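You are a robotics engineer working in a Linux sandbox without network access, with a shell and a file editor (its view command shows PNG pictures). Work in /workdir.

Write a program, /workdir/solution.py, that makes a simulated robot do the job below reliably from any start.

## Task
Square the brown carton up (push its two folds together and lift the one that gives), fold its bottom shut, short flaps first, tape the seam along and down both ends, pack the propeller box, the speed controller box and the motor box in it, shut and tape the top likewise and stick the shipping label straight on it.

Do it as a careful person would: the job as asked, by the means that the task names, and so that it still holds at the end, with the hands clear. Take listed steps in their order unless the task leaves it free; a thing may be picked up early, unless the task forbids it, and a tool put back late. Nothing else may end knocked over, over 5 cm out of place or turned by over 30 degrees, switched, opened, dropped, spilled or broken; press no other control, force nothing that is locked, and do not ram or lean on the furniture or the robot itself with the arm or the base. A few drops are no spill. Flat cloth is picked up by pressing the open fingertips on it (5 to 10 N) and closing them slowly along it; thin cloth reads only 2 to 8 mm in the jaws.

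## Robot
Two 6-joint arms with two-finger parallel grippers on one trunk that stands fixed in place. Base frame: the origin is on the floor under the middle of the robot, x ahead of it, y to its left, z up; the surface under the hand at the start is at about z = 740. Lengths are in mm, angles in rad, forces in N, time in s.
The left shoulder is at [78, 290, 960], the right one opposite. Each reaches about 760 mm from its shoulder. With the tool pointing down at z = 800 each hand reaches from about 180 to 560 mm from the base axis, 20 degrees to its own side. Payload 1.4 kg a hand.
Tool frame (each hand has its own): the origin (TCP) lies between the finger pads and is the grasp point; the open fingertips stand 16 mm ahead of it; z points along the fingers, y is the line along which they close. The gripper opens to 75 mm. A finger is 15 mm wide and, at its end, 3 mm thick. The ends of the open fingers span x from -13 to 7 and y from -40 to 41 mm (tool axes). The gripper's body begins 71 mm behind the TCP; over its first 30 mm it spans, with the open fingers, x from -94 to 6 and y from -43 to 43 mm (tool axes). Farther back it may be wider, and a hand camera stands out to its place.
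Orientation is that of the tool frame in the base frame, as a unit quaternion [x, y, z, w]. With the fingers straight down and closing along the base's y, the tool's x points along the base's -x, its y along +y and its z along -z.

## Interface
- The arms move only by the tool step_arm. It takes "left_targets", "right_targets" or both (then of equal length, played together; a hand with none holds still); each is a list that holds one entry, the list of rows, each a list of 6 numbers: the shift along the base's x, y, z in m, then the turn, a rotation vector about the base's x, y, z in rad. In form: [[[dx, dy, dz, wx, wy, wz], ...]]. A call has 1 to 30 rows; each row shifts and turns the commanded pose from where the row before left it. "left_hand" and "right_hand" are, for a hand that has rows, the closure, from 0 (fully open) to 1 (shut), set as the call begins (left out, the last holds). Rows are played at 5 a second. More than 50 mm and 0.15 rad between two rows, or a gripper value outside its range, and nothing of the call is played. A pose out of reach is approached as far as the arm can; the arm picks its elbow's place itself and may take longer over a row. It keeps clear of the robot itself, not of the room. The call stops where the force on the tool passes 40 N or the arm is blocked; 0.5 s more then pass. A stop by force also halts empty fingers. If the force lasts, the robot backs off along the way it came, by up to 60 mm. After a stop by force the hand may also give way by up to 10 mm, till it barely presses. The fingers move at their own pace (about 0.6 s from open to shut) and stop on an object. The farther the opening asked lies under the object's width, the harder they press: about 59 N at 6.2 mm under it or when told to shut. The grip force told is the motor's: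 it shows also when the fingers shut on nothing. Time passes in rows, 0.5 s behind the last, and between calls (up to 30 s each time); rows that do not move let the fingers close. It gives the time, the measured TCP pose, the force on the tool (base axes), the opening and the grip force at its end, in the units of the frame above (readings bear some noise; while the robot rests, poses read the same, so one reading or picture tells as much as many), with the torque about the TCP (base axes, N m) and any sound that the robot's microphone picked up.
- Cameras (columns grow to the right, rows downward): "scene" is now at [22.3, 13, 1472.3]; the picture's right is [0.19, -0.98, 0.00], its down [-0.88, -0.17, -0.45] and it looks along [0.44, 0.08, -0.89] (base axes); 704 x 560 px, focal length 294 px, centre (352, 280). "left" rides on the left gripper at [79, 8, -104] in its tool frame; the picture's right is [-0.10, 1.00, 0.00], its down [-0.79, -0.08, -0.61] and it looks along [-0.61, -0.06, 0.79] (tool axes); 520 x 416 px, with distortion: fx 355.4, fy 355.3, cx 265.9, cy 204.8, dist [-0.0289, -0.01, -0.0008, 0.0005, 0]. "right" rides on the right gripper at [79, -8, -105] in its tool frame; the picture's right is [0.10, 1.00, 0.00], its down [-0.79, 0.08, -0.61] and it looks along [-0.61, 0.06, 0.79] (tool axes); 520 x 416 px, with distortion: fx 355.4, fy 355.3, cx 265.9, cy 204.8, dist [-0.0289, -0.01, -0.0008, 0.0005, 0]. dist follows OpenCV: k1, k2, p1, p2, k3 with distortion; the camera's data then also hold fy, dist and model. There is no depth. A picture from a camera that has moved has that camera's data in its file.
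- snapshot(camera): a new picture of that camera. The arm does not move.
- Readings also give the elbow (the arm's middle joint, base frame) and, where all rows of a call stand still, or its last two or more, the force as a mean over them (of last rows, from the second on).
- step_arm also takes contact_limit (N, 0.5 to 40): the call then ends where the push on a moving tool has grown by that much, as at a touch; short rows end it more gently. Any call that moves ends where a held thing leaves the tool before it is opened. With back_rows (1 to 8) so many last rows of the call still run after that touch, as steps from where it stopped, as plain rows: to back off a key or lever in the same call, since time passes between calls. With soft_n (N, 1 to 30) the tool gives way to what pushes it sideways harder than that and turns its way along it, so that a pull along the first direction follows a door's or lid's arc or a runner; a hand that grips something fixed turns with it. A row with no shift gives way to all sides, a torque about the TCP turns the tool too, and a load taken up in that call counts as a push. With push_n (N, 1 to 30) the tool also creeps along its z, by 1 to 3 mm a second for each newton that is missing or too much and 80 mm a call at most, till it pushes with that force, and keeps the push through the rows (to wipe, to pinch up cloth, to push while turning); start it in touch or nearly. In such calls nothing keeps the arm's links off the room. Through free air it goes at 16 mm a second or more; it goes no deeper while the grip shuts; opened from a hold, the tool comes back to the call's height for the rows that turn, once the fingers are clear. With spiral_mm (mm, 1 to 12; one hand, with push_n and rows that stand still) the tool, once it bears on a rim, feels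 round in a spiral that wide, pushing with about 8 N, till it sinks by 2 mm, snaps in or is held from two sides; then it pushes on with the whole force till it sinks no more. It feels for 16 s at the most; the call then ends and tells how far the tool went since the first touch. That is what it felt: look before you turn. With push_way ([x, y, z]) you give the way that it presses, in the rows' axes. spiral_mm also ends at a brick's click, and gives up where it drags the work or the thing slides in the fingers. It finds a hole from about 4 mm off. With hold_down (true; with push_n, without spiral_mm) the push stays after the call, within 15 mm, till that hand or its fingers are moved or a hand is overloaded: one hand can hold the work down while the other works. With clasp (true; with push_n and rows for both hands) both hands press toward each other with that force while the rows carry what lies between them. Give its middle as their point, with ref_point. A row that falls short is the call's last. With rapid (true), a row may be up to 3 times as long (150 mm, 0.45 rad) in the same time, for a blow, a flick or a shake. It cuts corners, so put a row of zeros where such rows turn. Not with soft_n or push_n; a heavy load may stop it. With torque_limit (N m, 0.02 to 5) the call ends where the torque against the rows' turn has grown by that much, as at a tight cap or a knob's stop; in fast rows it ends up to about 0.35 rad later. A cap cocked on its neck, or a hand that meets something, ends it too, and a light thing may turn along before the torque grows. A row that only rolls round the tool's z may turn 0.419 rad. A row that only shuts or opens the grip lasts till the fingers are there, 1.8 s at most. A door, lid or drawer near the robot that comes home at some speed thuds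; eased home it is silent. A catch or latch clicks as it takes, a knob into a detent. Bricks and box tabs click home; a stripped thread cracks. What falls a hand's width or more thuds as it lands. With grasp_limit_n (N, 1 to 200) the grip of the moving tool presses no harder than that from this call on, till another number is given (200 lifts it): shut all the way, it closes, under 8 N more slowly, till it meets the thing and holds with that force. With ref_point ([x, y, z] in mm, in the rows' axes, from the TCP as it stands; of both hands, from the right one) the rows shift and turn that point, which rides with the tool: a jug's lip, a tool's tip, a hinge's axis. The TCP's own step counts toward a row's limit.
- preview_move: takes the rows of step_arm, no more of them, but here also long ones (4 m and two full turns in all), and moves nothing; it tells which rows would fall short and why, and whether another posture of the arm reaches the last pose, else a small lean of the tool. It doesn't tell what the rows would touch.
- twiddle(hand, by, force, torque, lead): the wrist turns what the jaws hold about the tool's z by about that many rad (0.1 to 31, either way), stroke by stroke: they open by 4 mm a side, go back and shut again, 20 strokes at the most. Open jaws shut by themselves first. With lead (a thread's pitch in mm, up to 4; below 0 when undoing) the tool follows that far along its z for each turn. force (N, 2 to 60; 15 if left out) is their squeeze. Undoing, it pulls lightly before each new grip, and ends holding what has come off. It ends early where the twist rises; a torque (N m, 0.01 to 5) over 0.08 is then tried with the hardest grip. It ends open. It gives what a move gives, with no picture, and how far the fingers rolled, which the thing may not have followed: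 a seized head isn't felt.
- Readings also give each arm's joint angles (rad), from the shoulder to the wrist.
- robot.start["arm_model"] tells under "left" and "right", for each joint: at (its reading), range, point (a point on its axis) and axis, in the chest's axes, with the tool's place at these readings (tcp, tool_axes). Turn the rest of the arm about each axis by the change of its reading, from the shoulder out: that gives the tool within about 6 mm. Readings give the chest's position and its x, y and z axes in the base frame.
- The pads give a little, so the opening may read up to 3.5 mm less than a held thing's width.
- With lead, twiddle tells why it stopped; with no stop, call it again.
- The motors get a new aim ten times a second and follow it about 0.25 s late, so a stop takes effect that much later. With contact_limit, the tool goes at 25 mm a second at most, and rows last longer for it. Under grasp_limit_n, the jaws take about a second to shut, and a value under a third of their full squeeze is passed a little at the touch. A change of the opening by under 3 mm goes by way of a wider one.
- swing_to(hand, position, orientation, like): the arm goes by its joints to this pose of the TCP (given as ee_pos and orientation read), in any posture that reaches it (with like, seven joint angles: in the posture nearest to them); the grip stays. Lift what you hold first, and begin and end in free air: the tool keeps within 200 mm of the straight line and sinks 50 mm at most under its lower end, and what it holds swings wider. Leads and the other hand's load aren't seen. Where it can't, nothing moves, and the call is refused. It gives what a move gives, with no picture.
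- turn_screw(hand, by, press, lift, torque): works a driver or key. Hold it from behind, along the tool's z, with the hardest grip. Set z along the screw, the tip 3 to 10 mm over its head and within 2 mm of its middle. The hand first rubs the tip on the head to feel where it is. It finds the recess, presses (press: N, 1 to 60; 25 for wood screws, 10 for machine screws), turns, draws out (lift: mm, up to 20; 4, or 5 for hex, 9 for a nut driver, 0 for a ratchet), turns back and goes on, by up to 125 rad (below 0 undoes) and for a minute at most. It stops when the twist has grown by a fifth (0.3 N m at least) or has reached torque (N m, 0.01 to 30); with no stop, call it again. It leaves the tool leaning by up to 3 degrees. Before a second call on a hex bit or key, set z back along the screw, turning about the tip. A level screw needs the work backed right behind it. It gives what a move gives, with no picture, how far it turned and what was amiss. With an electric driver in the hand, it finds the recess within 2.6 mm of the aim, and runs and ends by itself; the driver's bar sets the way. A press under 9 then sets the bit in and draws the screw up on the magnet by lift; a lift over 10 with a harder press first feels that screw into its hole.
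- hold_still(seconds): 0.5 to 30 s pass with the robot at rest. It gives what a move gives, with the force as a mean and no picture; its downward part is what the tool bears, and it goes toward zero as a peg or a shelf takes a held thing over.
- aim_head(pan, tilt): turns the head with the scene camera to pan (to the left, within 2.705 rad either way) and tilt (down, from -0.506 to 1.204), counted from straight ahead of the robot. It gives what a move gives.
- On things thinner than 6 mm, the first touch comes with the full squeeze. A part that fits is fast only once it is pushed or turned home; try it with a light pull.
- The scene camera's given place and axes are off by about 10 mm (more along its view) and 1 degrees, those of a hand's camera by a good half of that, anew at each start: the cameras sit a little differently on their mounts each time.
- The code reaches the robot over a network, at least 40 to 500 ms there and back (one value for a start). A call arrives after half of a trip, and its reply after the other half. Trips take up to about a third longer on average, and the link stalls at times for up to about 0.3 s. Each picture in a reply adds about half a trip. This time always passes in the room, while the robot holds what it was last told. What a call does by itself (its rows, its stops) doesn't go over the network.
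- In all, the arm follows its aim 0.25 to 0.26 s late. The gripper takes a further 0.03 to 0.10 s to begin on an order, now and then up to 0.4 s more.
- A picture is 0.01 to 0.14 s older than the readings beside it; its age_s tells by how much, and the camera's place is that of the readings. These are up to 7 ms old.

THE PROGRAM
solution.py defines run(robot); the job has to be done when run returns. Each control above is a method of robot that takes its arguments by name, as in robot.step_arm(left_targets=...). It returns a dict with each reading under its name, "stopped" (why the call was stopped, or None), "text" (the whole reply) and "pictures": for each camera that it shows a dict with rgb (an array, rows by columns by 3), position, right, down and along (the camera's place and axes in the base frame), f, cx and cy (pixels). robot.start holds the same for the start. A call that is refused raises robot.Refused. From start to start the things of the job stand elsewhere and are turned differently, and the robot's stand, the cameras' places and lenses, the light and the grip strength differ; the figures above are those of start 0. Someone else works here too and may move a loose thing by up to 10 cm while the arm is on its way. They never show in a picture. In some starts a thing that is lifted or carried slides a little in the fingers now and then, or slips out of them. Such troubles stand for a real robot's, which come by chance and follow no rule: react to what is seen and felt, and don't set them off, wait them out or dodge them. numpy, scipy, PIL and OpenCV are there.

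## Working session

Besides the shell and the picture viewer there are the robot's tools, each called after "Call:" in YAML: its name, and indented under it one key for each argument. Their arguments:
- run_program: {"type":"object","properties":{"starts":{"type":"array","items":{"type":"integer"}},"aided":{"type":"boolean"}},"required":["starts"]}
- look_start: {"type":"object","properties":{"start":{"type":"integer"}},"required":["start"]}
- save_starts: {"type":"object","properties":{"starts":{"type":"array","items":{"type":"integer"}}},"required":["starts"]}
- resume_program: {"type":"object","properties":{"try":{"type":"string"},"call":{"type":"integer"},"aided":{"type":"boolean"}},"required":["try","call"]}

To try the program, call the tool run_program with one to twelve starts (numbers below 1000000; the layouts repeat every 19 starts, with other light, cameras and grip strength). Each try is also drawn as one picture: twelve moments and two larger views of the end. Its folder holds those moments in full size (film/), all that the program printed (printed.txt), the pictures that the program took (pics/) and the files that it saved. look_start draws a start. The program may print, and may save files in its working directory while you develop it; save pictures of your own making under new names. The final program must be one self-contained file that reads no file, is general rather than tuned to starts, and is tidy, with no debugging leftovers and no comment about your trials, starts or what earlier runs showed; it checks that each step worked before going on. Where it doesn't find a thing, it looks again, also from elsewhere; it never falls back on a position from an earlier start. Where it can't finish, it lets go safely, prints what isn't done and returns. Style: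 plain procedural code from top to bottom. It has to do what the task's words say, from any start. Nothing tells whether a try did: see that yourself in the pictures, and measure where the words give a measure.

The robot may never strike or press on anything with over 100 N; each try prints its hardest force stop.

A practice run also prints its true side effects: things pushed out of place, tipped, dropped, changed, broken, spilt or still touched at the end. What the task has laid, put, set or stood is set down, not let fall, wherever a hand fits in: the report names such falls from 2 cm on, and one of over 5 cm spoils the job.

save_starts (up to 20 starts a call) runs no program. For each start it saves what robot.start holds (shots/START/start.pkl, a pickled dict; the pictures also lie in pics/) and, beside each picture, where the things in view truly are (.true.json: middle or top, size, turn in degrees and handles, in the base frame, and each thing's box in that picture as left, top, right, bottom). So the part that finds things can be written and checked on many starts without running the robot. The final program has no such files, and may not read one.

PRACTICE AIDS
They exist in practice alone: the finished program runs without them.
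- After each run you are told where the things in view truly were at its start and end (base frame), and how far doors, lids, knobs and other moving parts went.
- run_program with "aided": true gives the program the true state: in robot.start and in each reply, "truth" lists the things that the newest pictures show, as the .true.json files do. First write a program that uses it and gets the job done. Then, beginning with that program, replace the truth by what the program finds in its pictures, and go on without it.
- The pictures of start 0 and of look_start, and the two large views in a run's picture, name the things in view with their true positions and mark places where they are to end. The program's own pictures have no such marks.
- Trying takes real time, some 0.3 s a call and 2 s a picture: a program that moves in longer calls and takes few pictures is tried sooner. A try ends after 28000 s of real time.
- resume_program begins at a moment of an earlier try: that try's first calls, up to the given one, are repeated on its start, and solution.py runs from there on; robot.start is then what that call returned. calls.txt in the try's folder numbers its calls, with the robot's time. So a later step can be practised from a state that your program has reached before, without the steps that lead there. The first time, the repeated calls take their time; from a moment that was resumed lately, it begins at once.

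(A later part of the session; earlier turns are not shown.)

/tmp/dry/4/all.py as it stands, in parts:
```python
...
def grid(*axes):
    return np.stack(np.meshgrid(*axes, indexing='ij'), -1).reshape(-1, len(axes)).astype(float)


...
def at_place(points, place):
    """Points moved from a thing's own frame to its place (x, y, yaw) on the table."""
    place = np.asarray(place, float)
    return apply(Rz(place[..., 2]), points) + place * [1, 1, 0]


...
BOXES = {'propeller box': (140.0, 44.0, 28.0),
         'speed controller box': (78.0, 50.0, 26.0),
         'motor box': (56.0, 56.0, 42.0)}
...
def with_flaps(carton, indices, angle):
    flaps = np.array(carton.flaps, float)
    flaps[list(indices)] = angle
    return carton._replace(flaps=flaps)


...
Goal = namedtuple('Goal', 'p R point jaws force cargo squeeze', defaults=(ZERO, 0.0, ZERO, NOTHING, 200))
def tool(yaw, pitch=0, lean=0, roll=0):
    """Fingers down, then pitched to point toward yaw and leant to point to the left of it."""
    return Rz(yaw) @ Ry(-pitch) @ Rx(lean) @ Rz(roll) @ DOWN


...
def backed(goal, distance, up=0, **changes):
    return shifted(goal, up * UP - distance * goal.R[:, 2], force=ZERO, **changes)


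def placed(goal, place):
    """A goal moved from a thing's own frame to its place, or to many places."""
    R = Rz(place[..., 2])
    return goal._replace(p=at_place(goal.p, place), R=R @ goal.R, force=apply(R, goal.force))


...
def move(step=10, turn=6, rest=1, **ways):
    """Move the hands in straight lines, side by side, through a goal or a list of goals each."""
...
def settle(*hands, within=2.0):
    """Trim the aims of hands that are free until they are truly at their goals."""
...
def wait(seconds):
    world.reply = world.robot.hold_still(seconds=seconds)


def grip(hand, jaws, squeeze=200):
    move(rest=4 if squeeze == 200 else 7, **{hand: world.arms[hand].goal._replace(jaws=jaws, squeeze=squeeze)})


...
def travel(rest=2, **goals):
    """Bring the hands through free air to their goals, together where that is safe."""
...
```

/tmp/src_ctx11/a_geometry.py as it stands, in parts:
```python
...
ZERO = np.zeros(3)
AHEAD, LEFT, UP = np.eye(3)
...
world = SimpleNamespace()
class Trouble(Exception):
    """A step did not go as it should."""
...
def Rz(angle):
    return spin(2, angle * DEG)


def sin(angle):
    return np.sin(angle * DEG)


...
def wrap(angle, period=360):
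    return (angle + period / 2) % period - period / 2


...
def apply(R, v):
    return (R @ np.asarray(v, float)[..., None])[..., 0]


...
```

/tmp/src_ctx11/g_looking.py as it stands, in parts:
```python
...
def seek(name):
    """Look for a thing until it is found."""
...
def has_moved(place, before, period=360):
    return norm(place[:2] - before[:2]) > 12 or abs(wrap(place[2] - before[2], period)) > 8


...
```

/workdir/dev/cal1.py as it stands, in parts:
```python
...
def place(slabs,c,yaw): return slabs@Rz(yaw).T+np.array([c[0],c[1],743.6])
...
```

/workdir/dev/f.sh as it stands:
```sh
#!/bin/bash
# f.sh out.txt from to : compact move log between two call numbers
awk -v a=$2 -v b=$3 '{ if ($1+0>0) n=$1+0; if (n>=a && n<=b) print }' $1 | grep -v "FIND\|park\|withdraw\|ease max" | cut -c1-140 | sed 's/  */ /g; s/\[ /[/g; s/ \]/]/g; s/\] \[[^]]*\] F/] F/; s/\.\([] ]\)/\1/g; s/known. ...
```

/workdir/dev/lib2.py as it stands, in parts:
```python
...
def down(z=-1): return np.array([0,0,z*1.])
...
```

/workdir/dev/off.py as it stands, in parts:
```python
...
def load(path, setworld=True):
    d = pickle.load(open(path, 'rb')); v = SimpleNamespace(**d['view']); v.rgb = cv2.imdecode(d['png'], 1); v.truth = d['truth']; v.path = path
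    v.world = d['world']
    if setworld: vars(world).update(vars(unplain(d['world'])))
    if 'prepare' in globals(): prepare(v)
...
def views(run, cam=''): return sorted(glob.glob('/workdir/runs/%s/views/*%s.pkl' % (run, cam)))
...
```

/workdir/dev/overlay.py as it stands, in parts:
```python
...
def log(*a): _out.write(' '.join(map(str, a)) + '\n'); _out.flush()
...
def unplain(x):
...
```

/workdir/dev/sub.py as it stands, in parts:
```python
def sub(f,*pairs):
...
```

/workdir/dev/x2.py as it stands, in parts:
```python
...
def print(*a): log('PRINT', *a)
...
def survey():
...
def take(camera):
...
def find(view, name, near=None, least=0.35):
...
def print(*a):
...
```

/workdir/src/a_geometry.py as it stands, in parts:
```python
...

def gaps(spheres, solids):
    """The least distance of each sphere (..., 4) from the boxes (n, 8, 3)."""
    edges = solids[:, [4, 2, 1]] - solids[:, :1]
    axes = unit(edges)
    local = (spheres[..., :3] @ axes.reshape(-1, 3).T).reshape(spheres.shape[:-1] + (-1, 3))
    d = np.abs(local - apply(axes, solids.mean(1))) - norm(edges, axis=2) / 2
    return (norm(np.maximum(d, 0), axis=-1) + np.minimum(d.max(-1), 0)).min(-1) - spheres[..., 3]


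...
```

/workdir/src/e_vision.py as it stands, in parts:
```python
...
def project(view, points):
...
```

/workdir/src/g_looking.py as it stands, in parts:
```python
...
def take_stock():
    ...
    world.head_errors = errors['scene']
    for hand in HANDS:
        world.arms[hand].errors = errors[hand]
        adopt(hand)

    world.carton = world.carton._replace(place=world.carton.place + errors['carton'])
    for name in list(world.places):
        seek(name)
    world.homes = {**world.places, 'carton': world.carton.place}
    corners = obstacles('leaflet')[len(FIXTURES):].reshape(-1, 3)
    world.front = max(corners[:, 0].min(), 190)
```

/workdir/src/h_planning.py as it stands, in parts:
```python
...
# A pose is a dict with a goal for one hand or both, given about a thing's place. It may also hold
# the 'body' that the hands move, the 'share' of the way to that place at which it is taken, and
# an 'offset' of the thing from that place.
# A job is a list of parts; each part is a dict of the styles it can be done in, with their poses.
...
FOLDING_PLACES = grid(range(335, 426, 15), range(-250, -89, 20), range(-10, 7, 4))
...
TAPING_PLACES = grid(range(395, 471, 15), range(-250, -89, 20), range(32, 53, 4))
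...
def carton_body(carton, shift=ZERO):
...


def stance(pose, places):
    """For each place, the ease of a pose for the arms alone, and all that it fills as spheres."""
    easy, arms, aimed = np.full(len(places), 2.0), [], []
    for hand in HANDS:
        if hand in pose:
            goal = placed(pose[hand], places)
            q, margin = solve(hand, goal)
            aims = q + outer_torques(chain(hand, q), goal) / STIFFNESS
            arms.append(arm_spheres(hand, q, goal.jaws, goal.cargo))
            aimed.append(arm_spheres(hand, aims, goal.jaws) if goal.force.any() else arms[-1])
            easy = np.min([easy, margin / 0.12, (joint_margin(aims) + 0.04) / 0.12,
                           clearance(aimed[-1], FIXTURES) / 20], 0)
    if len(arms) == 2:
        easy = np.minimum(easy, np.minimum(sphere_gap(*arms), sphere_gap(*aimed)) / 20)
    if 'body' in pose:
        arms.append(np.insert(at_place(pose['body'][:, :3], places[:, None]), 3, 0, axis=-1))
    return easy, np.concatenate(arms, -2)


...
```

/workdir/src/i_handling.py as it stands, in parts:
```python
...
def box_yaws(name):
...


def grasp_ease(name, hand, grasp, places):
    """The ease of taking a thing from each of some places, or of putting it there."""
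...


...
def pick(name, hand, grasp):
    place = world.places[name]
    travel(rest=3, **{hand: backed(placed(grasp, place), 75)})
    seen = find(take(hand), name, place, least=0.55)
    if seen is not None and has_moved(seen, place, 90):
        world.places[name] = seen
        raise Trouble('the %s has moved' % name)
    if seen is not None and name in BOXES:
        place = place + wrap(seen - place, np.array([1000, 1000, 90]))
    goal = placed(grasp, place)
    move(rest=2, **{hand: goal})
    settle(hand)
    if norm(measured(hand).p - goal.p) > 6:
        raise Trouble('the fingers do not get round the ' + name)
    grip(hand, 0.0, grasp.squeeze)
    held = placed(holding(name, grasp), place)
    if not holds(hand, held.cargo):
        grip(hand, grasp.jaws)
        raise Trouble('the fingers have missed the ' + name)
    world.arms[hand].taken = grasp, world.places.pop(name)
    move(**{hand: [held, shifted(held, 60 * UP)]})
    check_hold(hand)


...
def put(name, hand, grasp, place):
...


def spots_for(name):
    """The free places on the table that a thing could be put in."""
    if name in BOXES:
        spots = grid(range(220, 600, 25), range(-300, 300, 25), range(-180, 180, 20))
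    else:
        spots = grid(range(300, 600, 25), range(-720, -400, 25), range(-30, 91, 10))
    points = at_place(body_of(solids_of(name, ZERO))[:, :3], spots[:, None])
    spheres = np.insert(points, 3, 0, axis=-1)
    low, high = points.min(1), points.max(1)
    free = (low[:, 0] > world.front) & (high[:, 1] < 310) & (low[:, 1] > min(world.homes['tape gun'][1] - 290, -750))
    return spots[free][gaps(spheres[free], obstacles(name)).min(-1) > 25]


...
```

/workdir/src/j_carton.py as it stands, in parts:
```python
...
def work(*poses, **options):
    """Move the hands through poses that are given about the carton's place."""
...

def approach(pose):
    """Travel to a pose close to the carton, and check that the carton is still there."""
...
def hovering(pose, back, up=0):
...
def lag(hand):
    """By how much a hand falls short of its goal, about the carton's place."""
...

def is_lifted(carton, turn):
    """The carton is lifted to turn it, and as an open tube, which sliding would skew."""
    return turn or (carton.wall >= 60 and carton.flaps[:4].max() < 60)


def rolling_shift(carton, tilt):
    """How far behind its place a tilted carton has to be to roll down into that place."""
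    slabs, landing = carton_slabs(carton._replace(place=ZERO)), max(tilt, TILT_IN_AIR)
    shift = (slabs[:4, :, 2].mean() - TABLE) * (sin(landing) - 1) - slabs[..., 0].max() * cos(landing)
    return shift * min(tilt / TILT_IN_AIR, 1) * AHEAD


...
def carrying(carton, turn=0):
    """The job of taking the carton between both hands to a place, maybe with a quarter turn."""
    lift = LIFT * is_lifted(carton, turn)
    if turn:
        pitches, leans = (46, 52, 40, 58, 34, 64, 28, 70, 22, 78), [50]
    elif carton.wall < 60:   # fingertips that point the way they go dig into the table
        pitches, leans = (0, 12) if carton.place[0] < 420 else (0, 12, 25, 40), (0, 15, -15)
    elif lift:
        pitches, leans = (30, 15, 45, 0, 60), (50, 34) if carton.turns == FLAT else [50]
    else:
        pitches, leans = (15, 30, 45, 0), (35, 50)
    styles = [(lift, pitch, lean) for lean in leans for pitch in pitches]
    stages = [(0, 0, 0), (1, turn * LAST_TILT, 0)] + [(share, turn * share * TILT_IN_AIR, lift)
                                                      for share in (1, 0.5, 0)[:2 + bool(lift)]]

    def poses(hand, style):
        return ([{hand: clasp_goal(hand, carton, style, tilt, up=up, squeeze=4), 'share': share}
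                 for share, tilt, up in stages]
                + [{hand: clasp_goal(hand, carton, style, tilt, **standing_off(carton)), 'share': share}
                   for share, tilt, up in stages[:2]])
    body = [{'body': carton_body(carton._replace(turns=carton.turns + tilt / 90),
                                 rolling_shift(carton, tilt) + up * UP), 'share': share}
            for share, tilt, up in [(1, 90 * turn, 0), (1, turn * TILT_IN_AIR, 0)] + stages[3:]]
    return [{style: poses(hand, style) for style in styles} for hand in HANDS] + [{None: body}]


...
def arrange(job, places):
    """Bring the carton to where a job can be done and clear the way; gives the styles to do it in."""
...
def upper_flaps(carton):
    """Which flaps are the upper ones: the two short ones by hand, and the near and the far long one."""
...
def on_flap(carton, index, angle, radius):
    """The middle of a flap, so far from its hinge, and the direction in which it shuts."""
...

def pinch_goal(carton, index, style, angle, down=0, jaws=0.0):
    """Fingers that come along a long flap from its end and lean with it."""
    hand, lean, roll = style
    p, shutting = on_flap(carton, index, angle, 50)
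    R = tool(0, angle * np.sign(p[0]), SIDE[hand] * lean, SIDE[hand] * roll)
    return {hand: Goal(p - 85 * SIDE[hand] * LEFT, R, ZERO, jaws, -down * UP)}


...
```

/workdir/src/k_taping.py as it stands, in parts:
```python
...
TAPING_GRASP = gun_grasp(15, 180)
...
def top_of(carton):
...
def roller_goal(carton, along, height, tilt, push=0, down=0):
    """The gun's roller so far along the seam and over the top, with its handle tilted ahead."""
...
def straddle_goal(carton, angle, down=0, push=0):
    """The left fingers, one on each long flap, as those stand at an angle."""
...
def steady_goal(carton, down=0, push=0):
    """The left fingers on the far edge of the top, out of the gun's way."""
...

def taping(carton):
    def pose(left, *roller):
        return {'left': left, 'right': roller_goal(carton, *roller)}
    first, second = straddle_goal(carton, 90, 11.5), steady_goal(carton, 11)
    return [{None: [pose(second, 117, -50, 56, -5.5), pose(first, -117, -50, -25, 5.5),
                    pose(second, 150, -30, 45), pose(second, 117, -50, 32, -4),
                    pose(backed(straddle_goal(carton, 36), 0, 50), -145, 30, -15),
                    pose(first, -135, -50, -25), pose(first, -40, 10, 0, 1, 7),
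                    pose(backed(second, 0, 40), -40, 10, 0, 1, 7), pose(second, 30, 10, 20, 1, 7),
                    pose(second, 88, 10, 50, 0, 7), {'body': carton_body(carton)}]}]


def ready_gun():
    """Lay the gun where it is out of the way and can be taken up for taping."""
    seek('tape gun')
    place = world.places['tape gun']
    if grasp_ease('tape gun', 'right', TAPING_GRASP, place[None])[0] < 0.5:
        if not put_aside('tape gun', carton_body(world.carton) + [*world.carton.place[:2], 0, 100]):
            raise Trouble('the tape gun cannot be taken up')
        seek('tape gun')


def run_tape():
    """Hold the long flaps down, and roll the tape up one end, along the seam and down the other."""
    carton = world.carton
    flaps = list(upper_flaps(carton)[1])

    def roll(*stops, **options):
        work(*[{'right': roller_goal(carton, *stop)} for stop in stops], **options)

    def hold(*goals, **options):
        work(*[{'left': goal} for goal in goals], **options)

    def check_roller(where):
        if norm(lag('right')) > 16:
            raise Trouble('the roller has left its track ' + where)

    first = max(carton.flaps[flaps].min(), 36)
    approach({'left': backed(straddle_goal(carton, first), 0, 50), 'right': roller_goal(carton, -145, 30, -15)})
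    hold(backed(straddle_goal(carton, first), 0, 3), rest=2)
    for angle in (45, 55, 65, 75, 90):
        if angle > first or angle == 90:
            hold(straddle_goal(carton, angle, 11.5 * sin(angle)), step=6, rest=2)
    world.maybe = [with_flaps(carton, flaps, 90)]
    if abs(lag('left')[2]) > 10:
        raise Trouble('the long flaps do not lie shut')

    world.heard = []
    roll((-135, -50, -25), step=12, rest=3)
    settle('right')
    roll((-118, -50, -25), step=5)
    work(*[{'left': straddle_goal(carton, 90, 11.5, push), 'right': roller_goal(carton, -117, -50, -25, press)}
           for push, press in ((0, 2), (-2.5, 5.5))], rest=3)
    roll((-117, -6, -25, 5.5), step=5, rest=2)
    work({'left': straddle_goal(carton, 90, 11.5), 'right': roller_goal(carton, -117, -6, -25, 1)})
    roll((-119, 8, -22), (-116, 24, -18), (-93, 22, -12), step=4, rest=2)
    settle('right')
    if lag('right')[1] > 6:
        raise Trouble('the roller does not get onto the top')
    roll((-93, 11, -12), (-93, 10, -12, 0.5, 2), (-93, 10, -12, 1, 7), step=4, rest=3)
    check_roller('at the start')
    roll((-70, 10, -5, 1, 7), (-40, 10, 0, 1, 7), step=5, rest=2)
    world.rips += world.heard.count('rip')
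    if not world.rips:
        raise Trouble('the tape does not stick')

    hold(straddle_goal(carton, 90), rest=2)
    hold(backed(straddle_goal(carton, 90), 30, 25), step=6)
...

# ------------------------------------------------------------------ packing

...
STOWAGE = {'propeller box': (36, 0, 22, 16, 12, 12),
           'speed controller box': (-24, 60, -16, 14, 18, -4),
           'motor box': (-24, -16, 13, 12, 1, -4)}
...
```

```bash
cd /workdir; for r in 1 8 16; do grep -A12 ">> run_tape" runs/050_start$r/out.txt | grep "work l" | cut -c1-140 | sed 's/  */ /g; s/\[ /[/g; s/\] \[[^]]*\] F/] F/' | awk '{$1="";$2="";$3="";$4="";$5="";$6=""; printf "%s |", $0; if (NR%6==0) print ""}'; echo; done
cat > /tmp/t.py <<'EOF'
exec(open('/workdir/dev/off.py').read())
import builtins; print=builtins.print
def redness(view, points):
    uv = project(view, points).astype(np.float32)[None]
    rgb = cv2.remap(view.image, uv, None, cv2.INTER_LINEAR)[0]
    return np.log(rgb[:,0].mean()/rgb[:,1].mean()), np.log(rgb[:,0].mean()/rgb[:,2].mean())
for run in ('050_start1','050_start8','050_start16','050_start0'):
    seen=set()
    for p in views(run,'scene'):
        d=pickle.load(open(p,'rb')); w=unplain(d['world']); c=w.carton
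        if c is None or c.turns not in (1,3) or c.place[2]<30 or w.arms['left'].goal.p[2]<990: continue
        f=c.flaps[:4] if c.turns==1 else c.flaps[4:]
        key=(c.turns,f.min()>80)
        if key in seen: continue
        seen.add(key); v=load(p); top=top_of(c); o=[]
        mid,side=np.arange(-14,15,2),np.r_[-60:-33:2,34:61:2]
        for ys,zs in [(np.arange(y-15,y+15,2),[top]) for y in range(-90,91,30)]+[([108.6],np.arange(top-d-14,top-d,1.5)) for d in (4,19,34)]:
            a,b=[np.array(redness(v,at_place(grid(xs,ys,zs),c.place))) for xs in (mid,side)]
            o.append('%.2f/%.2f'%tuple(a-b))
        print(run,v.n,key,' '.join(o))
EOF
python3 /tmp/t.py
```

```text
      960.] e [-0.1 1.3 -3. ] F [-0.1 0.2 0.6] w75 |      952.] e [-3.5 5.5 -12.5] F [-0.4 0.9 -5.9] w68 |      945.] e [-1.9 7.2 -10.7] F [-0.2 0.4 -7.8] w55 |      937.] e [-1.9 6.9 -7.5] F [0.2 -0.2 -9.7] w45 |      928.] e [-1.8 7.4 -7.6] F [0. -0.1 -10.4] w38 |      914.] e [-1.8 6.7 -0.5] F [1.5 -1.9 -13.1] w33 |
      892.] e [-2.6 -1.1 1.1] F [0.8 -0.2 -0.5] w75 |      883.] e [-7.2 5.2 -12.4] F [-0.5 1.2 -5.9] w68 |      876.] e [-9. 6.8 -10.6] F [0.5 0. -8.5] w56 |      868.] e [-9.2 6.5 -6.1] F [1.5 -1. -11.3] w46 |      859.] e [-8.6 7.3 -9.2] F [0.6 -0. -10.6] w38 |      845.] e [-8.7 6.1 -1. ] F [2.8 -2.4 -14.5] w34 |

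      960.] e [0.6 -0.7 -3.3] F [-0.3 0.7 1. ] w75 |      952.] e [-3.9 4.7 -13.4] F [-0.1 0.9 -5.7] w68 |      945.] e [-3.9 6.6 -12.6] F [0.2 0.4 -7.6] w56 |      937.] e [-3.9 6.2 -8.9] F [0.6 -0.3 -9.7] w45 |      928.] e [-4.5 6.4 -7.2] F [0.9 -0.7 -11. ] w38 |      914.] e [-4.9 6.1 -3. ] F [1.7 -1.5 -12.9] w33 |
      914.] e [-5. 6.1 -2.6] F [3.4 -3.4 -13. ] w33 |      891.] e [-3.2 0. 0. ] F [0.6 0. -0.5] w75 |      883.] e [-7.3 5.4 -13.3] F [-0.4 1.1 -5.6] w68 |      876.] e [-9.9 5.6 -11. ] F [0.7 0.4 -8.3] w56 |      868.] e [-8.9 6. -7.1] F [1.5 -0.7 -10.9] w45 |      859.] e [-9. 6.3 -9.2] F [0.8 0.1 -10.6] w38 |
      845.] e [-8.7 6. -2.6] F [2.4 -1.9 -14. ] w34 |
      959.] e [-1.2 1.6 -0.1] F [0.6 -0.5 -0.4] w75 |      952.] e [-6.6 9.4 -11.6] F [0.5 -0.3 -7.3] w68 |      945.] e [-7.8 11.5 -11.5] F [1.2 -1. -9.2] w55 |      937.] e [-7.9 10.5 -9.7] F [1.3 -1.2 -10.6] w45 |      928.] e [-8.4 10.5 -10.1] F [1.4 -1. -11.3] w38 |      914.] e [-8.1 10.3 -3.8] F [2.3 -2.4 -13.6] w34 |
      914.] e [-8.2 10.9 -4.6] F [3.8 -4.2 -13.5] w34 |
050_start1 219 (1, np.False_) -0.00/-0.01 0.00/0.00 -0.04/-0.13 -0.12/-0.32 -0.01/0.00 0.00/0.02 0.00/-0.02 0.04/0.10 0.03/0.09 0.02/0.07
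050_start1 274 (1, np.True_) 0.25/0.73 0.22/0.69 0.22/0.69 0.22/0.71 0.22/0.71 0.22/0.71 0.22/0.67 0.06/0.02 0.06/0.01 0.05/0.02
050_start1 497 (3, np.False_) -0.00/-0.02 -0.01/-0.01 0.01/-0.02 -0.03/-0.21 -0.03/-0.18 -0.01/0.00 0.00/-0.01 0.00/0.02 0.04/0.06 0.08/0.13
050_start1 554 (3, np.True_) 0.24/0.71 0.22/0.70 0.21/0.70 0.21/0.68 0.22/0.69 0.22/0.68 0.22/0.67 0.07/0.01 0.06/-0.01 0.05/-0.03
050_start8 210 (1, np.False_) -0.02/-0.04 -0.00/-0.01 -0.01/-0.04 -0.07/-0.21 -0.01/-0.04 0.01/0.00 -0.00/-0.01 0.02/0.02 0.01/0.02 0.01/0.02
050_start8 267 (1, np.True_) 0.24/0.75 0.22/0.72 0.22/0.72 0.22/0.71 0.22/0.70 0.22/0.70 0.21/0.68 0.05/-0.02 0.03/-0.06 0.04/-0.04
050_start8 505 (3, np.False_) -0.01/-0.05 0.00/0.00 0.04/0.04 0.16/0.19 0.09/0.08 -0.00/-0.00 -0.01/-0.02 0.01/0.03 0.02/0.04 0.06/0.08
050_start8 557 (3, np.True_) 0.23/0.73 0.22/0.70 0.22/0.71 0.22/0.70 0.21/0.68 0.21/0.67 0.21/0.65 0.05/-0.02 0.04/-0.05 0.03/-0.06
050_start16 255 (1, np.False_) -0.02/-0.06 0.00/0.00 -0.01/-0.06 -0.08/-0.21 -0.01/-0.03 0.00/0.01 -0.00/-0.01 0.01/0.03 0.01/0.01 0.01/0.01
050_start16 316 (1, np.True_) 0.23/0.73 0.22/0.70 0.22/0.70 0.22/0.70 0.22/0.69 0.21/0.68 0.21/0.67 0.04/-0.03 0.04/-0.06 0.03/-0.07
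050_start0 201 (1, np.False_) -0.03/-0.09 -0.00/-0.01 0.01/0.02 -0.08/-0.21 -0.02/-0.07 0.00/0.00 -0.00/-0.01 0.00/0.02 -0.01/0.01 0.01/0.01
```

```bash
cd /workdir; grep -h "FIND left\|FIND right" runs/050*/out.txt | sed 's/  */ /g' | awk '{$1="";$2=""; print}' | sed 's/\[[^]]*\] q/q/' | sort | cut -c1-80 | column -c 200; dev/f.sh runs/050_start1/out.txt 143 152; cat dev/dry3.py | head -70
```

```text
143  work l [497 20 780] e [-3.9 5.6 -5.1] F [0.9 -1.5 0.4] w0
145  work r [490 -134 837] e [-1.1 -13 -7.5] F [1.5 3.2 -4] w6
147  work r [485 -250 883] e [-0.8 -6.7 -11.8] F [0.2 0.3 -0.1] w6
148  work r [484 -262 881] e [2.7 -2.1 0.5] F [0.2 0.5 -0.3] w6
149  square_up r [481 -273 907] e [2.6 -2.6 0.3] F [0.1 0.6 -0.4] w6
 151 SEEN T0 [494 -125.7 -2.7] wall 88 flaps [1 0 1 1 1 1 1 0] q 0.5766663106328115
 TRUE T0 [499.2 -133.1 -3.4] wall 89 flaps [0 0 0 0 1 0 0 0] err [-5.2 7.4 0.6]
CHECKPOINT step 3 call 152
STEP 3 stand it on its head cpu 53
 152 >> carry <lambda> 1
"""dry3.py layout [seed]: whole job with ideal arms and eyes; log /tmp/dry/N/out.txt, map /tmp/dry/N/map.png"""
import sys,pickle,os,glob,time,numpy as np
s0=int(sys.argv[1]); seed=int(sys.argv[2]) if len(sys.argv)>2 else 0; D='/tmp/dry/%d'%s0; os.makedirs(D,exist_ok=True); os.chdir(D); STOP=99
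exec(compile(''.join(open(f).read() for f in sorted(glob.glob('/workdir/src/*.py'))+['/workdir/dev/overlay.py','/workdir/dev/x2.py','/workdir/dev/top.py']),'all','exec'))
open('all.py','w').write(''.join(open(f).read() for f in sorted(glob.glob('/workdir/src/*.py'))+['/workdir/dev/overlay.py','/workdir/dev/x2.py']))
dev.dry=True; st=pickle.load(open('/workdir/shots/%d/start.pkl'%s0,'rb')); rng=np.random.default_rng(seed); maps=[]
class Robot:
    class Refused(Exception): pass
    def __init__(s): s.start=st; s.r=dict(st)
    def step_arm(s,**k):
        s.r['time']+=.2*max(len(k.get(h+'_targets',[[]])[0]) for h in HANDS)+1; dev.n+=1
        return dict(s.r,heard='rip, rip, rip, snap')
    def __getattr__(s,n): return lambda **k: dict(s.r)
start(Robot()); dev.width={}; dev.bad=[]
def readings(h): return world.arms[h].wanted
def opening(h): g=world.arms[h].goal; return max(g.jaws,g.cargo.width-1.5,dev.width.get(h,0))
_pick=pick
def pick(name,hand,grasp):
    dev.last=name; dev.width[hand]=holding(name,grasp).cargo.width-1.5; _pick(name,hand,grasp); dev.width={}
def take(camera): dev.views+=1; return SimpleNamespace(camera=camera)
def find(view,name,near=None,least=0): return near
def find_carton(view,beliefs):
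    world.quality=0; c=beliefs[0]; maps.append(topmap(world.places,c,title=str(dev.n),k=.28))
    return c._replace(place=c.place+rng.normal(0,1,3)*[4,4,1.5]*(seed>0))
def make_sure_of_carton(): pass
def check_tape(): pass
def check_packed(*a): pass
def check_label(*a): pass
_p2=play
def play(paths,goals,rest):
    n=max(len(p) for p in paths.values()); S={h:arm_spheres(h,paths[h][np.minimum(np.arange(n),len(paths[h])-1),:6],max(goals[h].jaws,goals[h].cargo.width),goals[h].cargo) if h in paths else spheres_now(h)[None] for h in HANDS}
    _p2(paths,goals,rest); out=[]
    for h in paths:
        for name,so in [(n,solids_of(n,p)) for n,p in world.places.items()]+[('fix',FIXTURES)]:
            g=gaps(S[h][:,:-2],so).min()
            if g<6 and name!=getattr(dev,'last',0): out.append('%s-%s %.0f'%(h[0],name,g))
        for name,so in (('carton',carton_slabs(world.carton)),('table',TABLE_TOP)):
            g=gaps(S[h][:,4:-2],so).min()
            if g<0: log('         near',h[0],name,'%.0f'%g,np.unravel_index(gaps(S[h][:,4:-2],so).argmin(),S[h][:,4:-2].shape[:2])[1]+4)
    g=sphere_gap(S['left'],S['right']).min()
    if g<10: out.append('arms %.0f'%g)
    if out: log('         HIT',*out); dev.bad+=out
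pl,cp=pickle.load(open('/workdir/dev/layouts.pkl','rb'))[s0]; world.places=dict(pl); world.carton=Carton(cp,FLAT,2.0,np.zeros(8)); world.homes={**pl,'carton':cp}
world.front=max(obstacles('leaflet')[len(FIXTURES):].reshape(-1,3)[:,0].min(),190)
if seed:
    for h in HANDS: world.arms[h].errors=rng.normal(0,1,24)*ARM_ERRORS
t=time.time(); res='OK'; maps.append(topmap(world.places,world.carton,title='start',k=.28))
for k,(name,step) in list(enumerate(STEPS))[1:]:
    log('STEP',k,name)
    try: step()
    except Exception as e: log(traceback.format_exc()); res='FAIL %s: %r'%(name,e); pickle.dump(plain(world),open('world.pkl','wb')); break
_out.flush(); T=open('out.txt').read()
sys.stdout.write('%d %s cpu %.0f sim %.0f calls %d views %d carries %d picks %d %s\n'%(s0,res,time.time()-t,world.reply['time'],dev.n,dev.views,T.count('>> carry'),T.count('>> pick'),sorted(set(dev.bad))[:6]))
maps.append(topmap(world.places,world.carton,[spheres_now(h) for h in HANDS],title='end',k=.28)); maps+=[maps[0]*0]*(-len(maps)%5)
cv2.imwrite('map.png',np.vstack([np.hstack(maps[i:i+5]) for i in range(0,len(maps),5)])[...,::-1])bash: column: command not found
```

```bash
cd /workdir; grep -h "FIND left\|FIND right" runs/050*/out.txt | sed 's/  */ /g; s/ box//; s/speed controller/speed/' | awk '{$1="";$2=""; print}' | sed 's/\[[^]]*\] q/q/; s/err.*//; s/  */ /g' | sort | tr '\n' '|'
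```

```text
 left motor q 0.57 | left motor q 0.84 | left motor q 0.87 | left motor q 0.91 | left motor q 0.98 | left propeller None q 0.50 | left propeller q 0.55 | left propeller q 0.94 | left propeller q 0.97 | left propeller q 1.05 | left speed q 0.56 | left speed q 0.83 | left speed q 0.98 | left speed q 1.01 | right motor q 0.85 | right motor q 0.86 | right motor q 0.95 | right propeller q 0.77 | right propeller q 0.77 | right propeller q 0.84 | right propeller q 0.87 | right speed q 0.55 | right speed q 0.56 | right speed q 0.72 | right tape gun q 0.85 | right tape gun q 0.87 | right tape gun q 0.87 | right tape gun q 0.89 | right tape gun q 0.90 | right tape gun q 0.90 | right tape gun q 0.90 | right tape gun q 0.91 | right tape gun q 0.91 | right tape gun q 0.91 | right tape gun q 0.91 | right tape gun q 0.93 | right tape gun q 0.93 | right tape gun q 0.93 | right tape gun q 0.93 | right tape gun q 0.95 | right tape gun q 0.95 |
```

```bash
cd /workdir; cp -r src /tmp/src_ctx12; grep -n "homes\|rips\|heard" src/*.py dev/dry3.py dev/x2.py | cut -c1-150; cat > /tmp/e.py <<'EOF'
exec(open('/workdir/dev/sub.py').read())
import re
def between(f,a,b,new):
    p='/workdir/src/'+f; s=open(p).read(); i=s.index(a); j=s.index(b,i) if b else len(s); open(p,'w').write(s[:i]+new+s[j:])

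between('j_carton.py','def is_lifted','def rolling_shift','''def is_lifted(carton, turn):
    """The carton is lifted to turn it, and when it stands as an open tube, which sliding would skew."""
    return turn or (carton.turns % 2 and carton.flaps[:4].max() < 60)


''')
between('j_carton.py',"    elif lift:\n        pitches","    else:\n        pitches, leans = (15","    elif lift:\n        pitches, leans = (30, 15, 45, 0, 60), [50]\n")
between('j_carton.py','def pinch_goal',None,'''def pinch_pose(carton, index, angle, down=0, jaws=0.0):
    """The left fingers, which come along a long flap from its end and lean with it."""
    p = on_flap(carton, index, angle, 50)[0]
    return {'left': Goal(p + 85 * LEFT, tool(0, angle * np.sign(p[0]), -74, -90), ZERO, jaws, -down * UP)}


def standing_flaps(carton):
    """The long flaps that are not yet bent far enough for one hand to press both down."""
    return [index for index in upper_flaps(carton)[1] if carton.flaps[index] < 31]


def long_folding(carton):
    poses = [{'body': carton_body(carton)}]
    for index in standing_flaps(carton):
        poses += [pinch_pose(carton, index, 72, 9), pinch_pose(carton, index, 0, 9),
                  hovering(pinch_pose(carton, index, 0, jaws=34.0), 65),
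                  hovering(pinch_pose(carton, index, 44, jaws=24.0), 65)]
    return [{None: poses}]


def bend_long_flaps():
    """Pinch each long flap and bend it in."""
    for index in standing_flaps(world.carton):
        arrange(long_folding, FOLDING_PLACES)
        carton, first = world.carton, max(world.carton.flaps[index], 0)

        def pose(*args, **options):
            return pinch_pose(carton, index, *args, **options)

        approach(hovering(pose(first, jaws=34.0), 65))
        work(pose(first, jaws=34.0), rest=2)
        grip('left', 0.0)
        world.maybe = [with_flaps(carton, [index], 39)]
        work(pose(first, 9))
        for angles in np.split(np.linspace(first, 72, 10)[1:], 3):
            work(*[pose(angle, 9) for angle in angles], turn=2.3)
            if norm(lag('left')) > 18:
                raise Trouble('a long flap does not give way')
        wait(4)
        work(pose(62, 6), pose(52, 3), pose(44, 1), turn=3.5)
        grip('left', 24.0)
        work(hovering(pose(44, jaws=24.0), 65))
        world.carton, world.maybe = world.maybe[0], [carton]
        survey()
        if index in standing_flaps(world.carton):
            raise Trouble('a long flap does not stay bent')
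''')

sub('src/a_geometry.py','''def gaps(spheres''','''def from_place(points, place):
    """Points on the table, in the own frame of a thing at a place."""
    return apply(Rz(-place[..., 2]), points - place * [1, 1, 0])


def gaps(spheres''')
sub('src/h_planning.py','''    if len(arms) == 2:
''','''            if 'walls' in pose:
                wrist = arms[-1][:, -20:]
                wrist = np.dstack([from_place(wrist[..., :3], places[:, None]), wrist[..., 3]])
                easy = np.minimum(easy, gaps(wrist, pose['walls']).min(-1) / 12)
    if len(arms) == 2:
''','''the 'body' that the hands move, the 'share' of the way to that place at which it is taken, and
# an 'offset' of the thing from that place.''','''the 'body' that the hands move, the 'walls' that a hand reaches in between, the 'share' of the way
# to that place at which it is taken, and an 'offset' of the thing from that place.''')

between('i_handling.py','def pick(','    goal = placed(grasp, place)\n    move(rest=2','''def come_over(name, hand, grasp):
    """Bring the open hand over a thing, following it if it has been moved; gives its place."""
    period = np.array([2000, 2000, 360 // len(box_yaws(name)) if name in BOXES else 360])
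    for _ in range(3):
        place = world.places[name]
        travel(rest=3, **{hand: backed(placed(grasp, place), 75)})
        seen = find(take(hand), name, place, least=0.3)
        if seen is None:
            break
        seen = place + wrap(seen - place, period)
        if not has_moved(seen, place):
            return seen if name in BOXES else place
        world.places[name] = seen
        if grasp_ease(name, hand, grasp, seen[None])[0] < 0.2:
            break
    raise Trouble('the %s is not where it was seen' % name)


def pick(name, hand, grasp):
    place = come_over(name, hand, grasp)
    world.homes.setdefault(name, place)
''')
sub('src/i_handling.py',"(low[:, 1] > min(world.homes['tape gun'][1] - 290, -750))","(low[:, 1] > world.right)")
sub('src/g_looking.py','''    world.homes = {**world.places, 'carton': world.carton.place}
''','''
    # The table is trusted to reach as far to the front as the things do, and well past the gun.
''','''    world.front = max(corners[:, 0].min(), 190)''','''    world.front, world.right = max(corners[:, 0].min(), 190), min(world.places['tape gun'][1] - 290, -750)''')

between('k_taping.py','def taping(','def ready_gun','''def taping(carton):
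    def pose(left, *roller):
        return {'left': left, 'right': roller_goal(carton, *roller)}
    first, second = straddle_goal(carton, 90, 11.5), steady_goal(carton, 11)
    return [{None: [pose(second, 117, -45, 56, -5.5), pose(first, -117, -45, -25, 5.5),
                    pose(second, 150, -30, 45), pose(second, 117, -45, 32, -4),
                    pose(backed(straddle_goal(carton, 36), 0, 50), -145, 30, -15),
                    pose(first, -135, -45, -25), pose(first, -40, 10, 0, 1, 7),
                    pose(backed(second, 0, 40), -40, 10, 0, 1, 7), pose(second, 30, 10, 20, 1, 7),
                    pose(second, 88, 10, 50, 0, 7), {'body': carton_body(carton)}]}]


''')
between('k_taping.py','def run_tape','# ------------------------------------------------------------------ packing','''def roll(*stops, **options):
    work(*[{'right': roller_goal(world.carton, *stop)} for stop in stops], **options)


def hold(*goals, **options):
    work(*[{'left': goal} for goal in goals], **options)


def check_roller(stretch):
    """The roller has kept to its track, and tape has been heard to come off the roll on this stretch."""
    if 'rip' in world.heard:
        world.taped.add(stretch)
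    if norm(lag('right')) > 16:
        raise Trouble('the roller has left its track on the ' + stretch)
    if stretch not in world.taped:
        raise Trouble('the tape does not stick to the ' + stretch)
    world.heard = []


def hold_flaps_down():
    """Press both long flaps shut with the left fingers, while the gun waits at the right end."""
    carton = world.carton
    flaps = list(upper_flaps(carton)[1])
    first = max(carton.flaps[flaps].min(), 36)
    approach({'left': backed(straddle_goal(carton, first), 0, 50), 'right': roller_goal(carton, -145, 30, -15)})
    hold(backed(straddle_goal(carton, first), 0, 3), rest=2)
    world.maybe = [with_flaps(carton, flaps, 90)]
    for angle in (45, 55, 65, 75, 90):
        if angle > first or angle == 90:
            hold(straddle_goal(carton, angle, 11.5 * sin(angle)), step=6, rest=2)
            if norm(lag('left')) > 30:
                raise Trouble('a finger has missed its flap')
    if abs(lag('left')[2]) > 10:
        raise Trouble('the long flaps do not lie shut')


def tape_right_end():
    carton = world.carton
    roll((-135, -45, -25), step=12, rest=3)
    settle('right')
    roll((-118, -45, -25), step=5)
    world.heard = []
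    work(*[{'left': straddle_goal(carton, 90, 11.5, push), 'right': roller_goal(carton, -117, -45, -25, press)}
           for push, press in ((0, 2), (-2.5, 5.5))], rest=3)
    roll((-117, -6, -25, 5.5), step=5, rest=2)
    check_roller('right end')
    work({'left': straddle_goal(carton, 90, 11.5), 'right': roller_goal(carton, -117, -6, -25, 1)})


def tape_along_seam():
    """Start the tape on the top, where it then holds the flaps; move the left hand aside and roll on."""
    carton = world.carton
    roll((-119, 8, -22), (-116, 24, -18), (-93, 22, -12), step=4, rest=2)
    settle('right')
    if lag('right')[1] > 6:
        raise Trouble('the roller does not get onto the top')
    roll((-93, 11, -12), (-93, 10, -12, 0.5, 2), (-93, 10, -12, 1, 7), step=4, rest=3)
    roll((-70, 10, -5, 1, 7), (-40, 10, 0, 1, 7), step=5, rest=2)
    check_roller('seam')

    hold(straddle_goal(carton, 90), rest=2)
    hold(backed(straddle_goal(carton, 90), 30, 25), step=6)
    world.carton, world.maybe = world.maybe[0], [carton]
    travel(left=placed(backed(steady_goal(carton), 0, 40), carton.place))
    hold(backed(steady_goal(carton), 0, 1), step=8, rest=2)
    hold(steady_goal(carton, 11), rest=2)
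    roll((-10, 10, 8, 1, 7), (30, 10, 20, 1, 7), (60, 10, 35, 1, 7), (88, 10, 50, 0, 7), step=5, turn=3, rest=2)
    check_roller('seam')


def tape_left_end():
    """Roll down the end, and tilt the gun back until its blade cuts the tape."""
    carton = world.carton
    world.arms['right'].trim = np.zeros(6)
    roll((92, 10, 52, 0, 1), (112, 14, 55), (123, 6, 56), (121, -10, 56), step=4, rest=2)
    settle('right')
    world.heard = []
    work(*[{'left': steady_goal(carton, 11, push), 'right': roller_goal(carton, 117, -10, 56, press, 0.5)}
           for push, press in ((0, -2), (2.5, -5.5))], rest=3)
    roll((117, -45, 56, -5.5, 0.5), step=4, rest=2)
    check_roller('left end')
    for tilt in (48, 40, 32, 26):
        if 'snap' not in world.heard:
            roll((117, -45, tilt, -4), turn=2.3, rest=2)
    work({'left': steady_goal(carton, 11), 'right': roller_goal(carton, 121, -45, 38)})
    roll((150, -30, 45), (150, 50, 40), step=8)
    hold(steady_goal(carton), backed(steady_goal(carton), 20, 40), step=8)


def check_tape():
    """All along the seam, the top has to be of a deeper colour than on both sides of it."""
    carton, view = world.carton, look_at_carton()

    def colour(xs, ys):
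        uv = project(view, at_place(grid(xs, ys, [top_of(carton)]), carton.place)).astype(np.float32)
        red, _, blue = cv2.remap(view.image, uv[None], None, cv2.INTER_LINEAR)[0].mean(0)
        return red / blue

    for along in range(-98, 98, 14):
        ys = np.arange(along, along + 14)
        if colour(np.arange(-14, 15), ys) < 1.35 * colour(np.r_[-60:-34, 34:60], ys):
            raise Trouble('the tape does not cover the whole seam')


def tape_seam():
    bend_long_flaps()
    ready_gun()
    arrange(taping, TAPING_PLACES)
    seek('tape gun')
    pick('tape gun', 'right', TAPING_GRASP)
    hold_flaps_down()
    tape_right_end()
    tape_along_seam()
    tape_left_end()
    put('tape gun', 'right', *world.arms['right'].taken)
    survey()
    check_tape()
    world.taped = set()


''')
EOF
python3 /tmp/e.py; cat dev/sub.py
```

```text
src/d_motion.py:62:    aims, grips = {}, {}
src/d_motion.py:69:            grips[hand + '_hand'] = float(np.clip(1 - goals[hand].jaws / 75, 0, 1))
src/d_motion.py:70:            grips['grasp_limit_n'] = min(goals[hand].squeeze for hand in paths)
src/d_motion.py:79:        world.reply = world.robot.step_arm(**targets, **grips)
src/d_motion.py:80:        world.heard += (world.reply.get('heard') or '').split(', ')
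src/d_motion.py:81:        grips = {}
src/d_motion.py:238:    world.robot, world.reply, world.heard, world.arms = robot, robot.start, [], {}
src/g_looking.py:91:    world.homes = {**world.places, 'carton': world.carton.place}
src/i_handling.py:102:    free = (low[:, 0] > world.front) & (high[:, 1] < 310) & (low[:, 1] > min(world.homes['tape gun'][1] - 290, -750))
src/k_taping.py:79:    world.heard = []
src/k_taping.py:94:    world.rips += world.heard.count('rip')
src/k_taping.py:95:    if not world.rips:
src/k_taping.py:115:        if 'snap' not in world.heard:
src/k_taping.py:120:    if 'snap' not in world.heard:
src/k_taping.py:137:    world.rips = 0
src/z_run.py:39:    home = world.homes['tape gun']
src/z_run.py:84:    world.head_errors, world.packed, world.stowage, world.rips = np.zeros(6), [], None, 0
dev/dry3.py:12:        return dict(s.r,heard='rip, rip, rip, snap')
dev/dry3.py:43:pl,cp=pickle.load(open('/workdir/dev/layouts.pkl','rb'))[s0]; world.places=dict(pl); world.carton=Carton(cp,FLAT,2.0,np.zeros(8)); worl
def sub(f,*pairs):
    f='/workdir/'+f; s=open(f).read()
    for a,b in zip(pairs[::2],pairs[1::2]):
        assert s.count(a)==1,(f,a,s.count(a)); s=s.replace(a,b)
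    open(f,'w').write(s)
```

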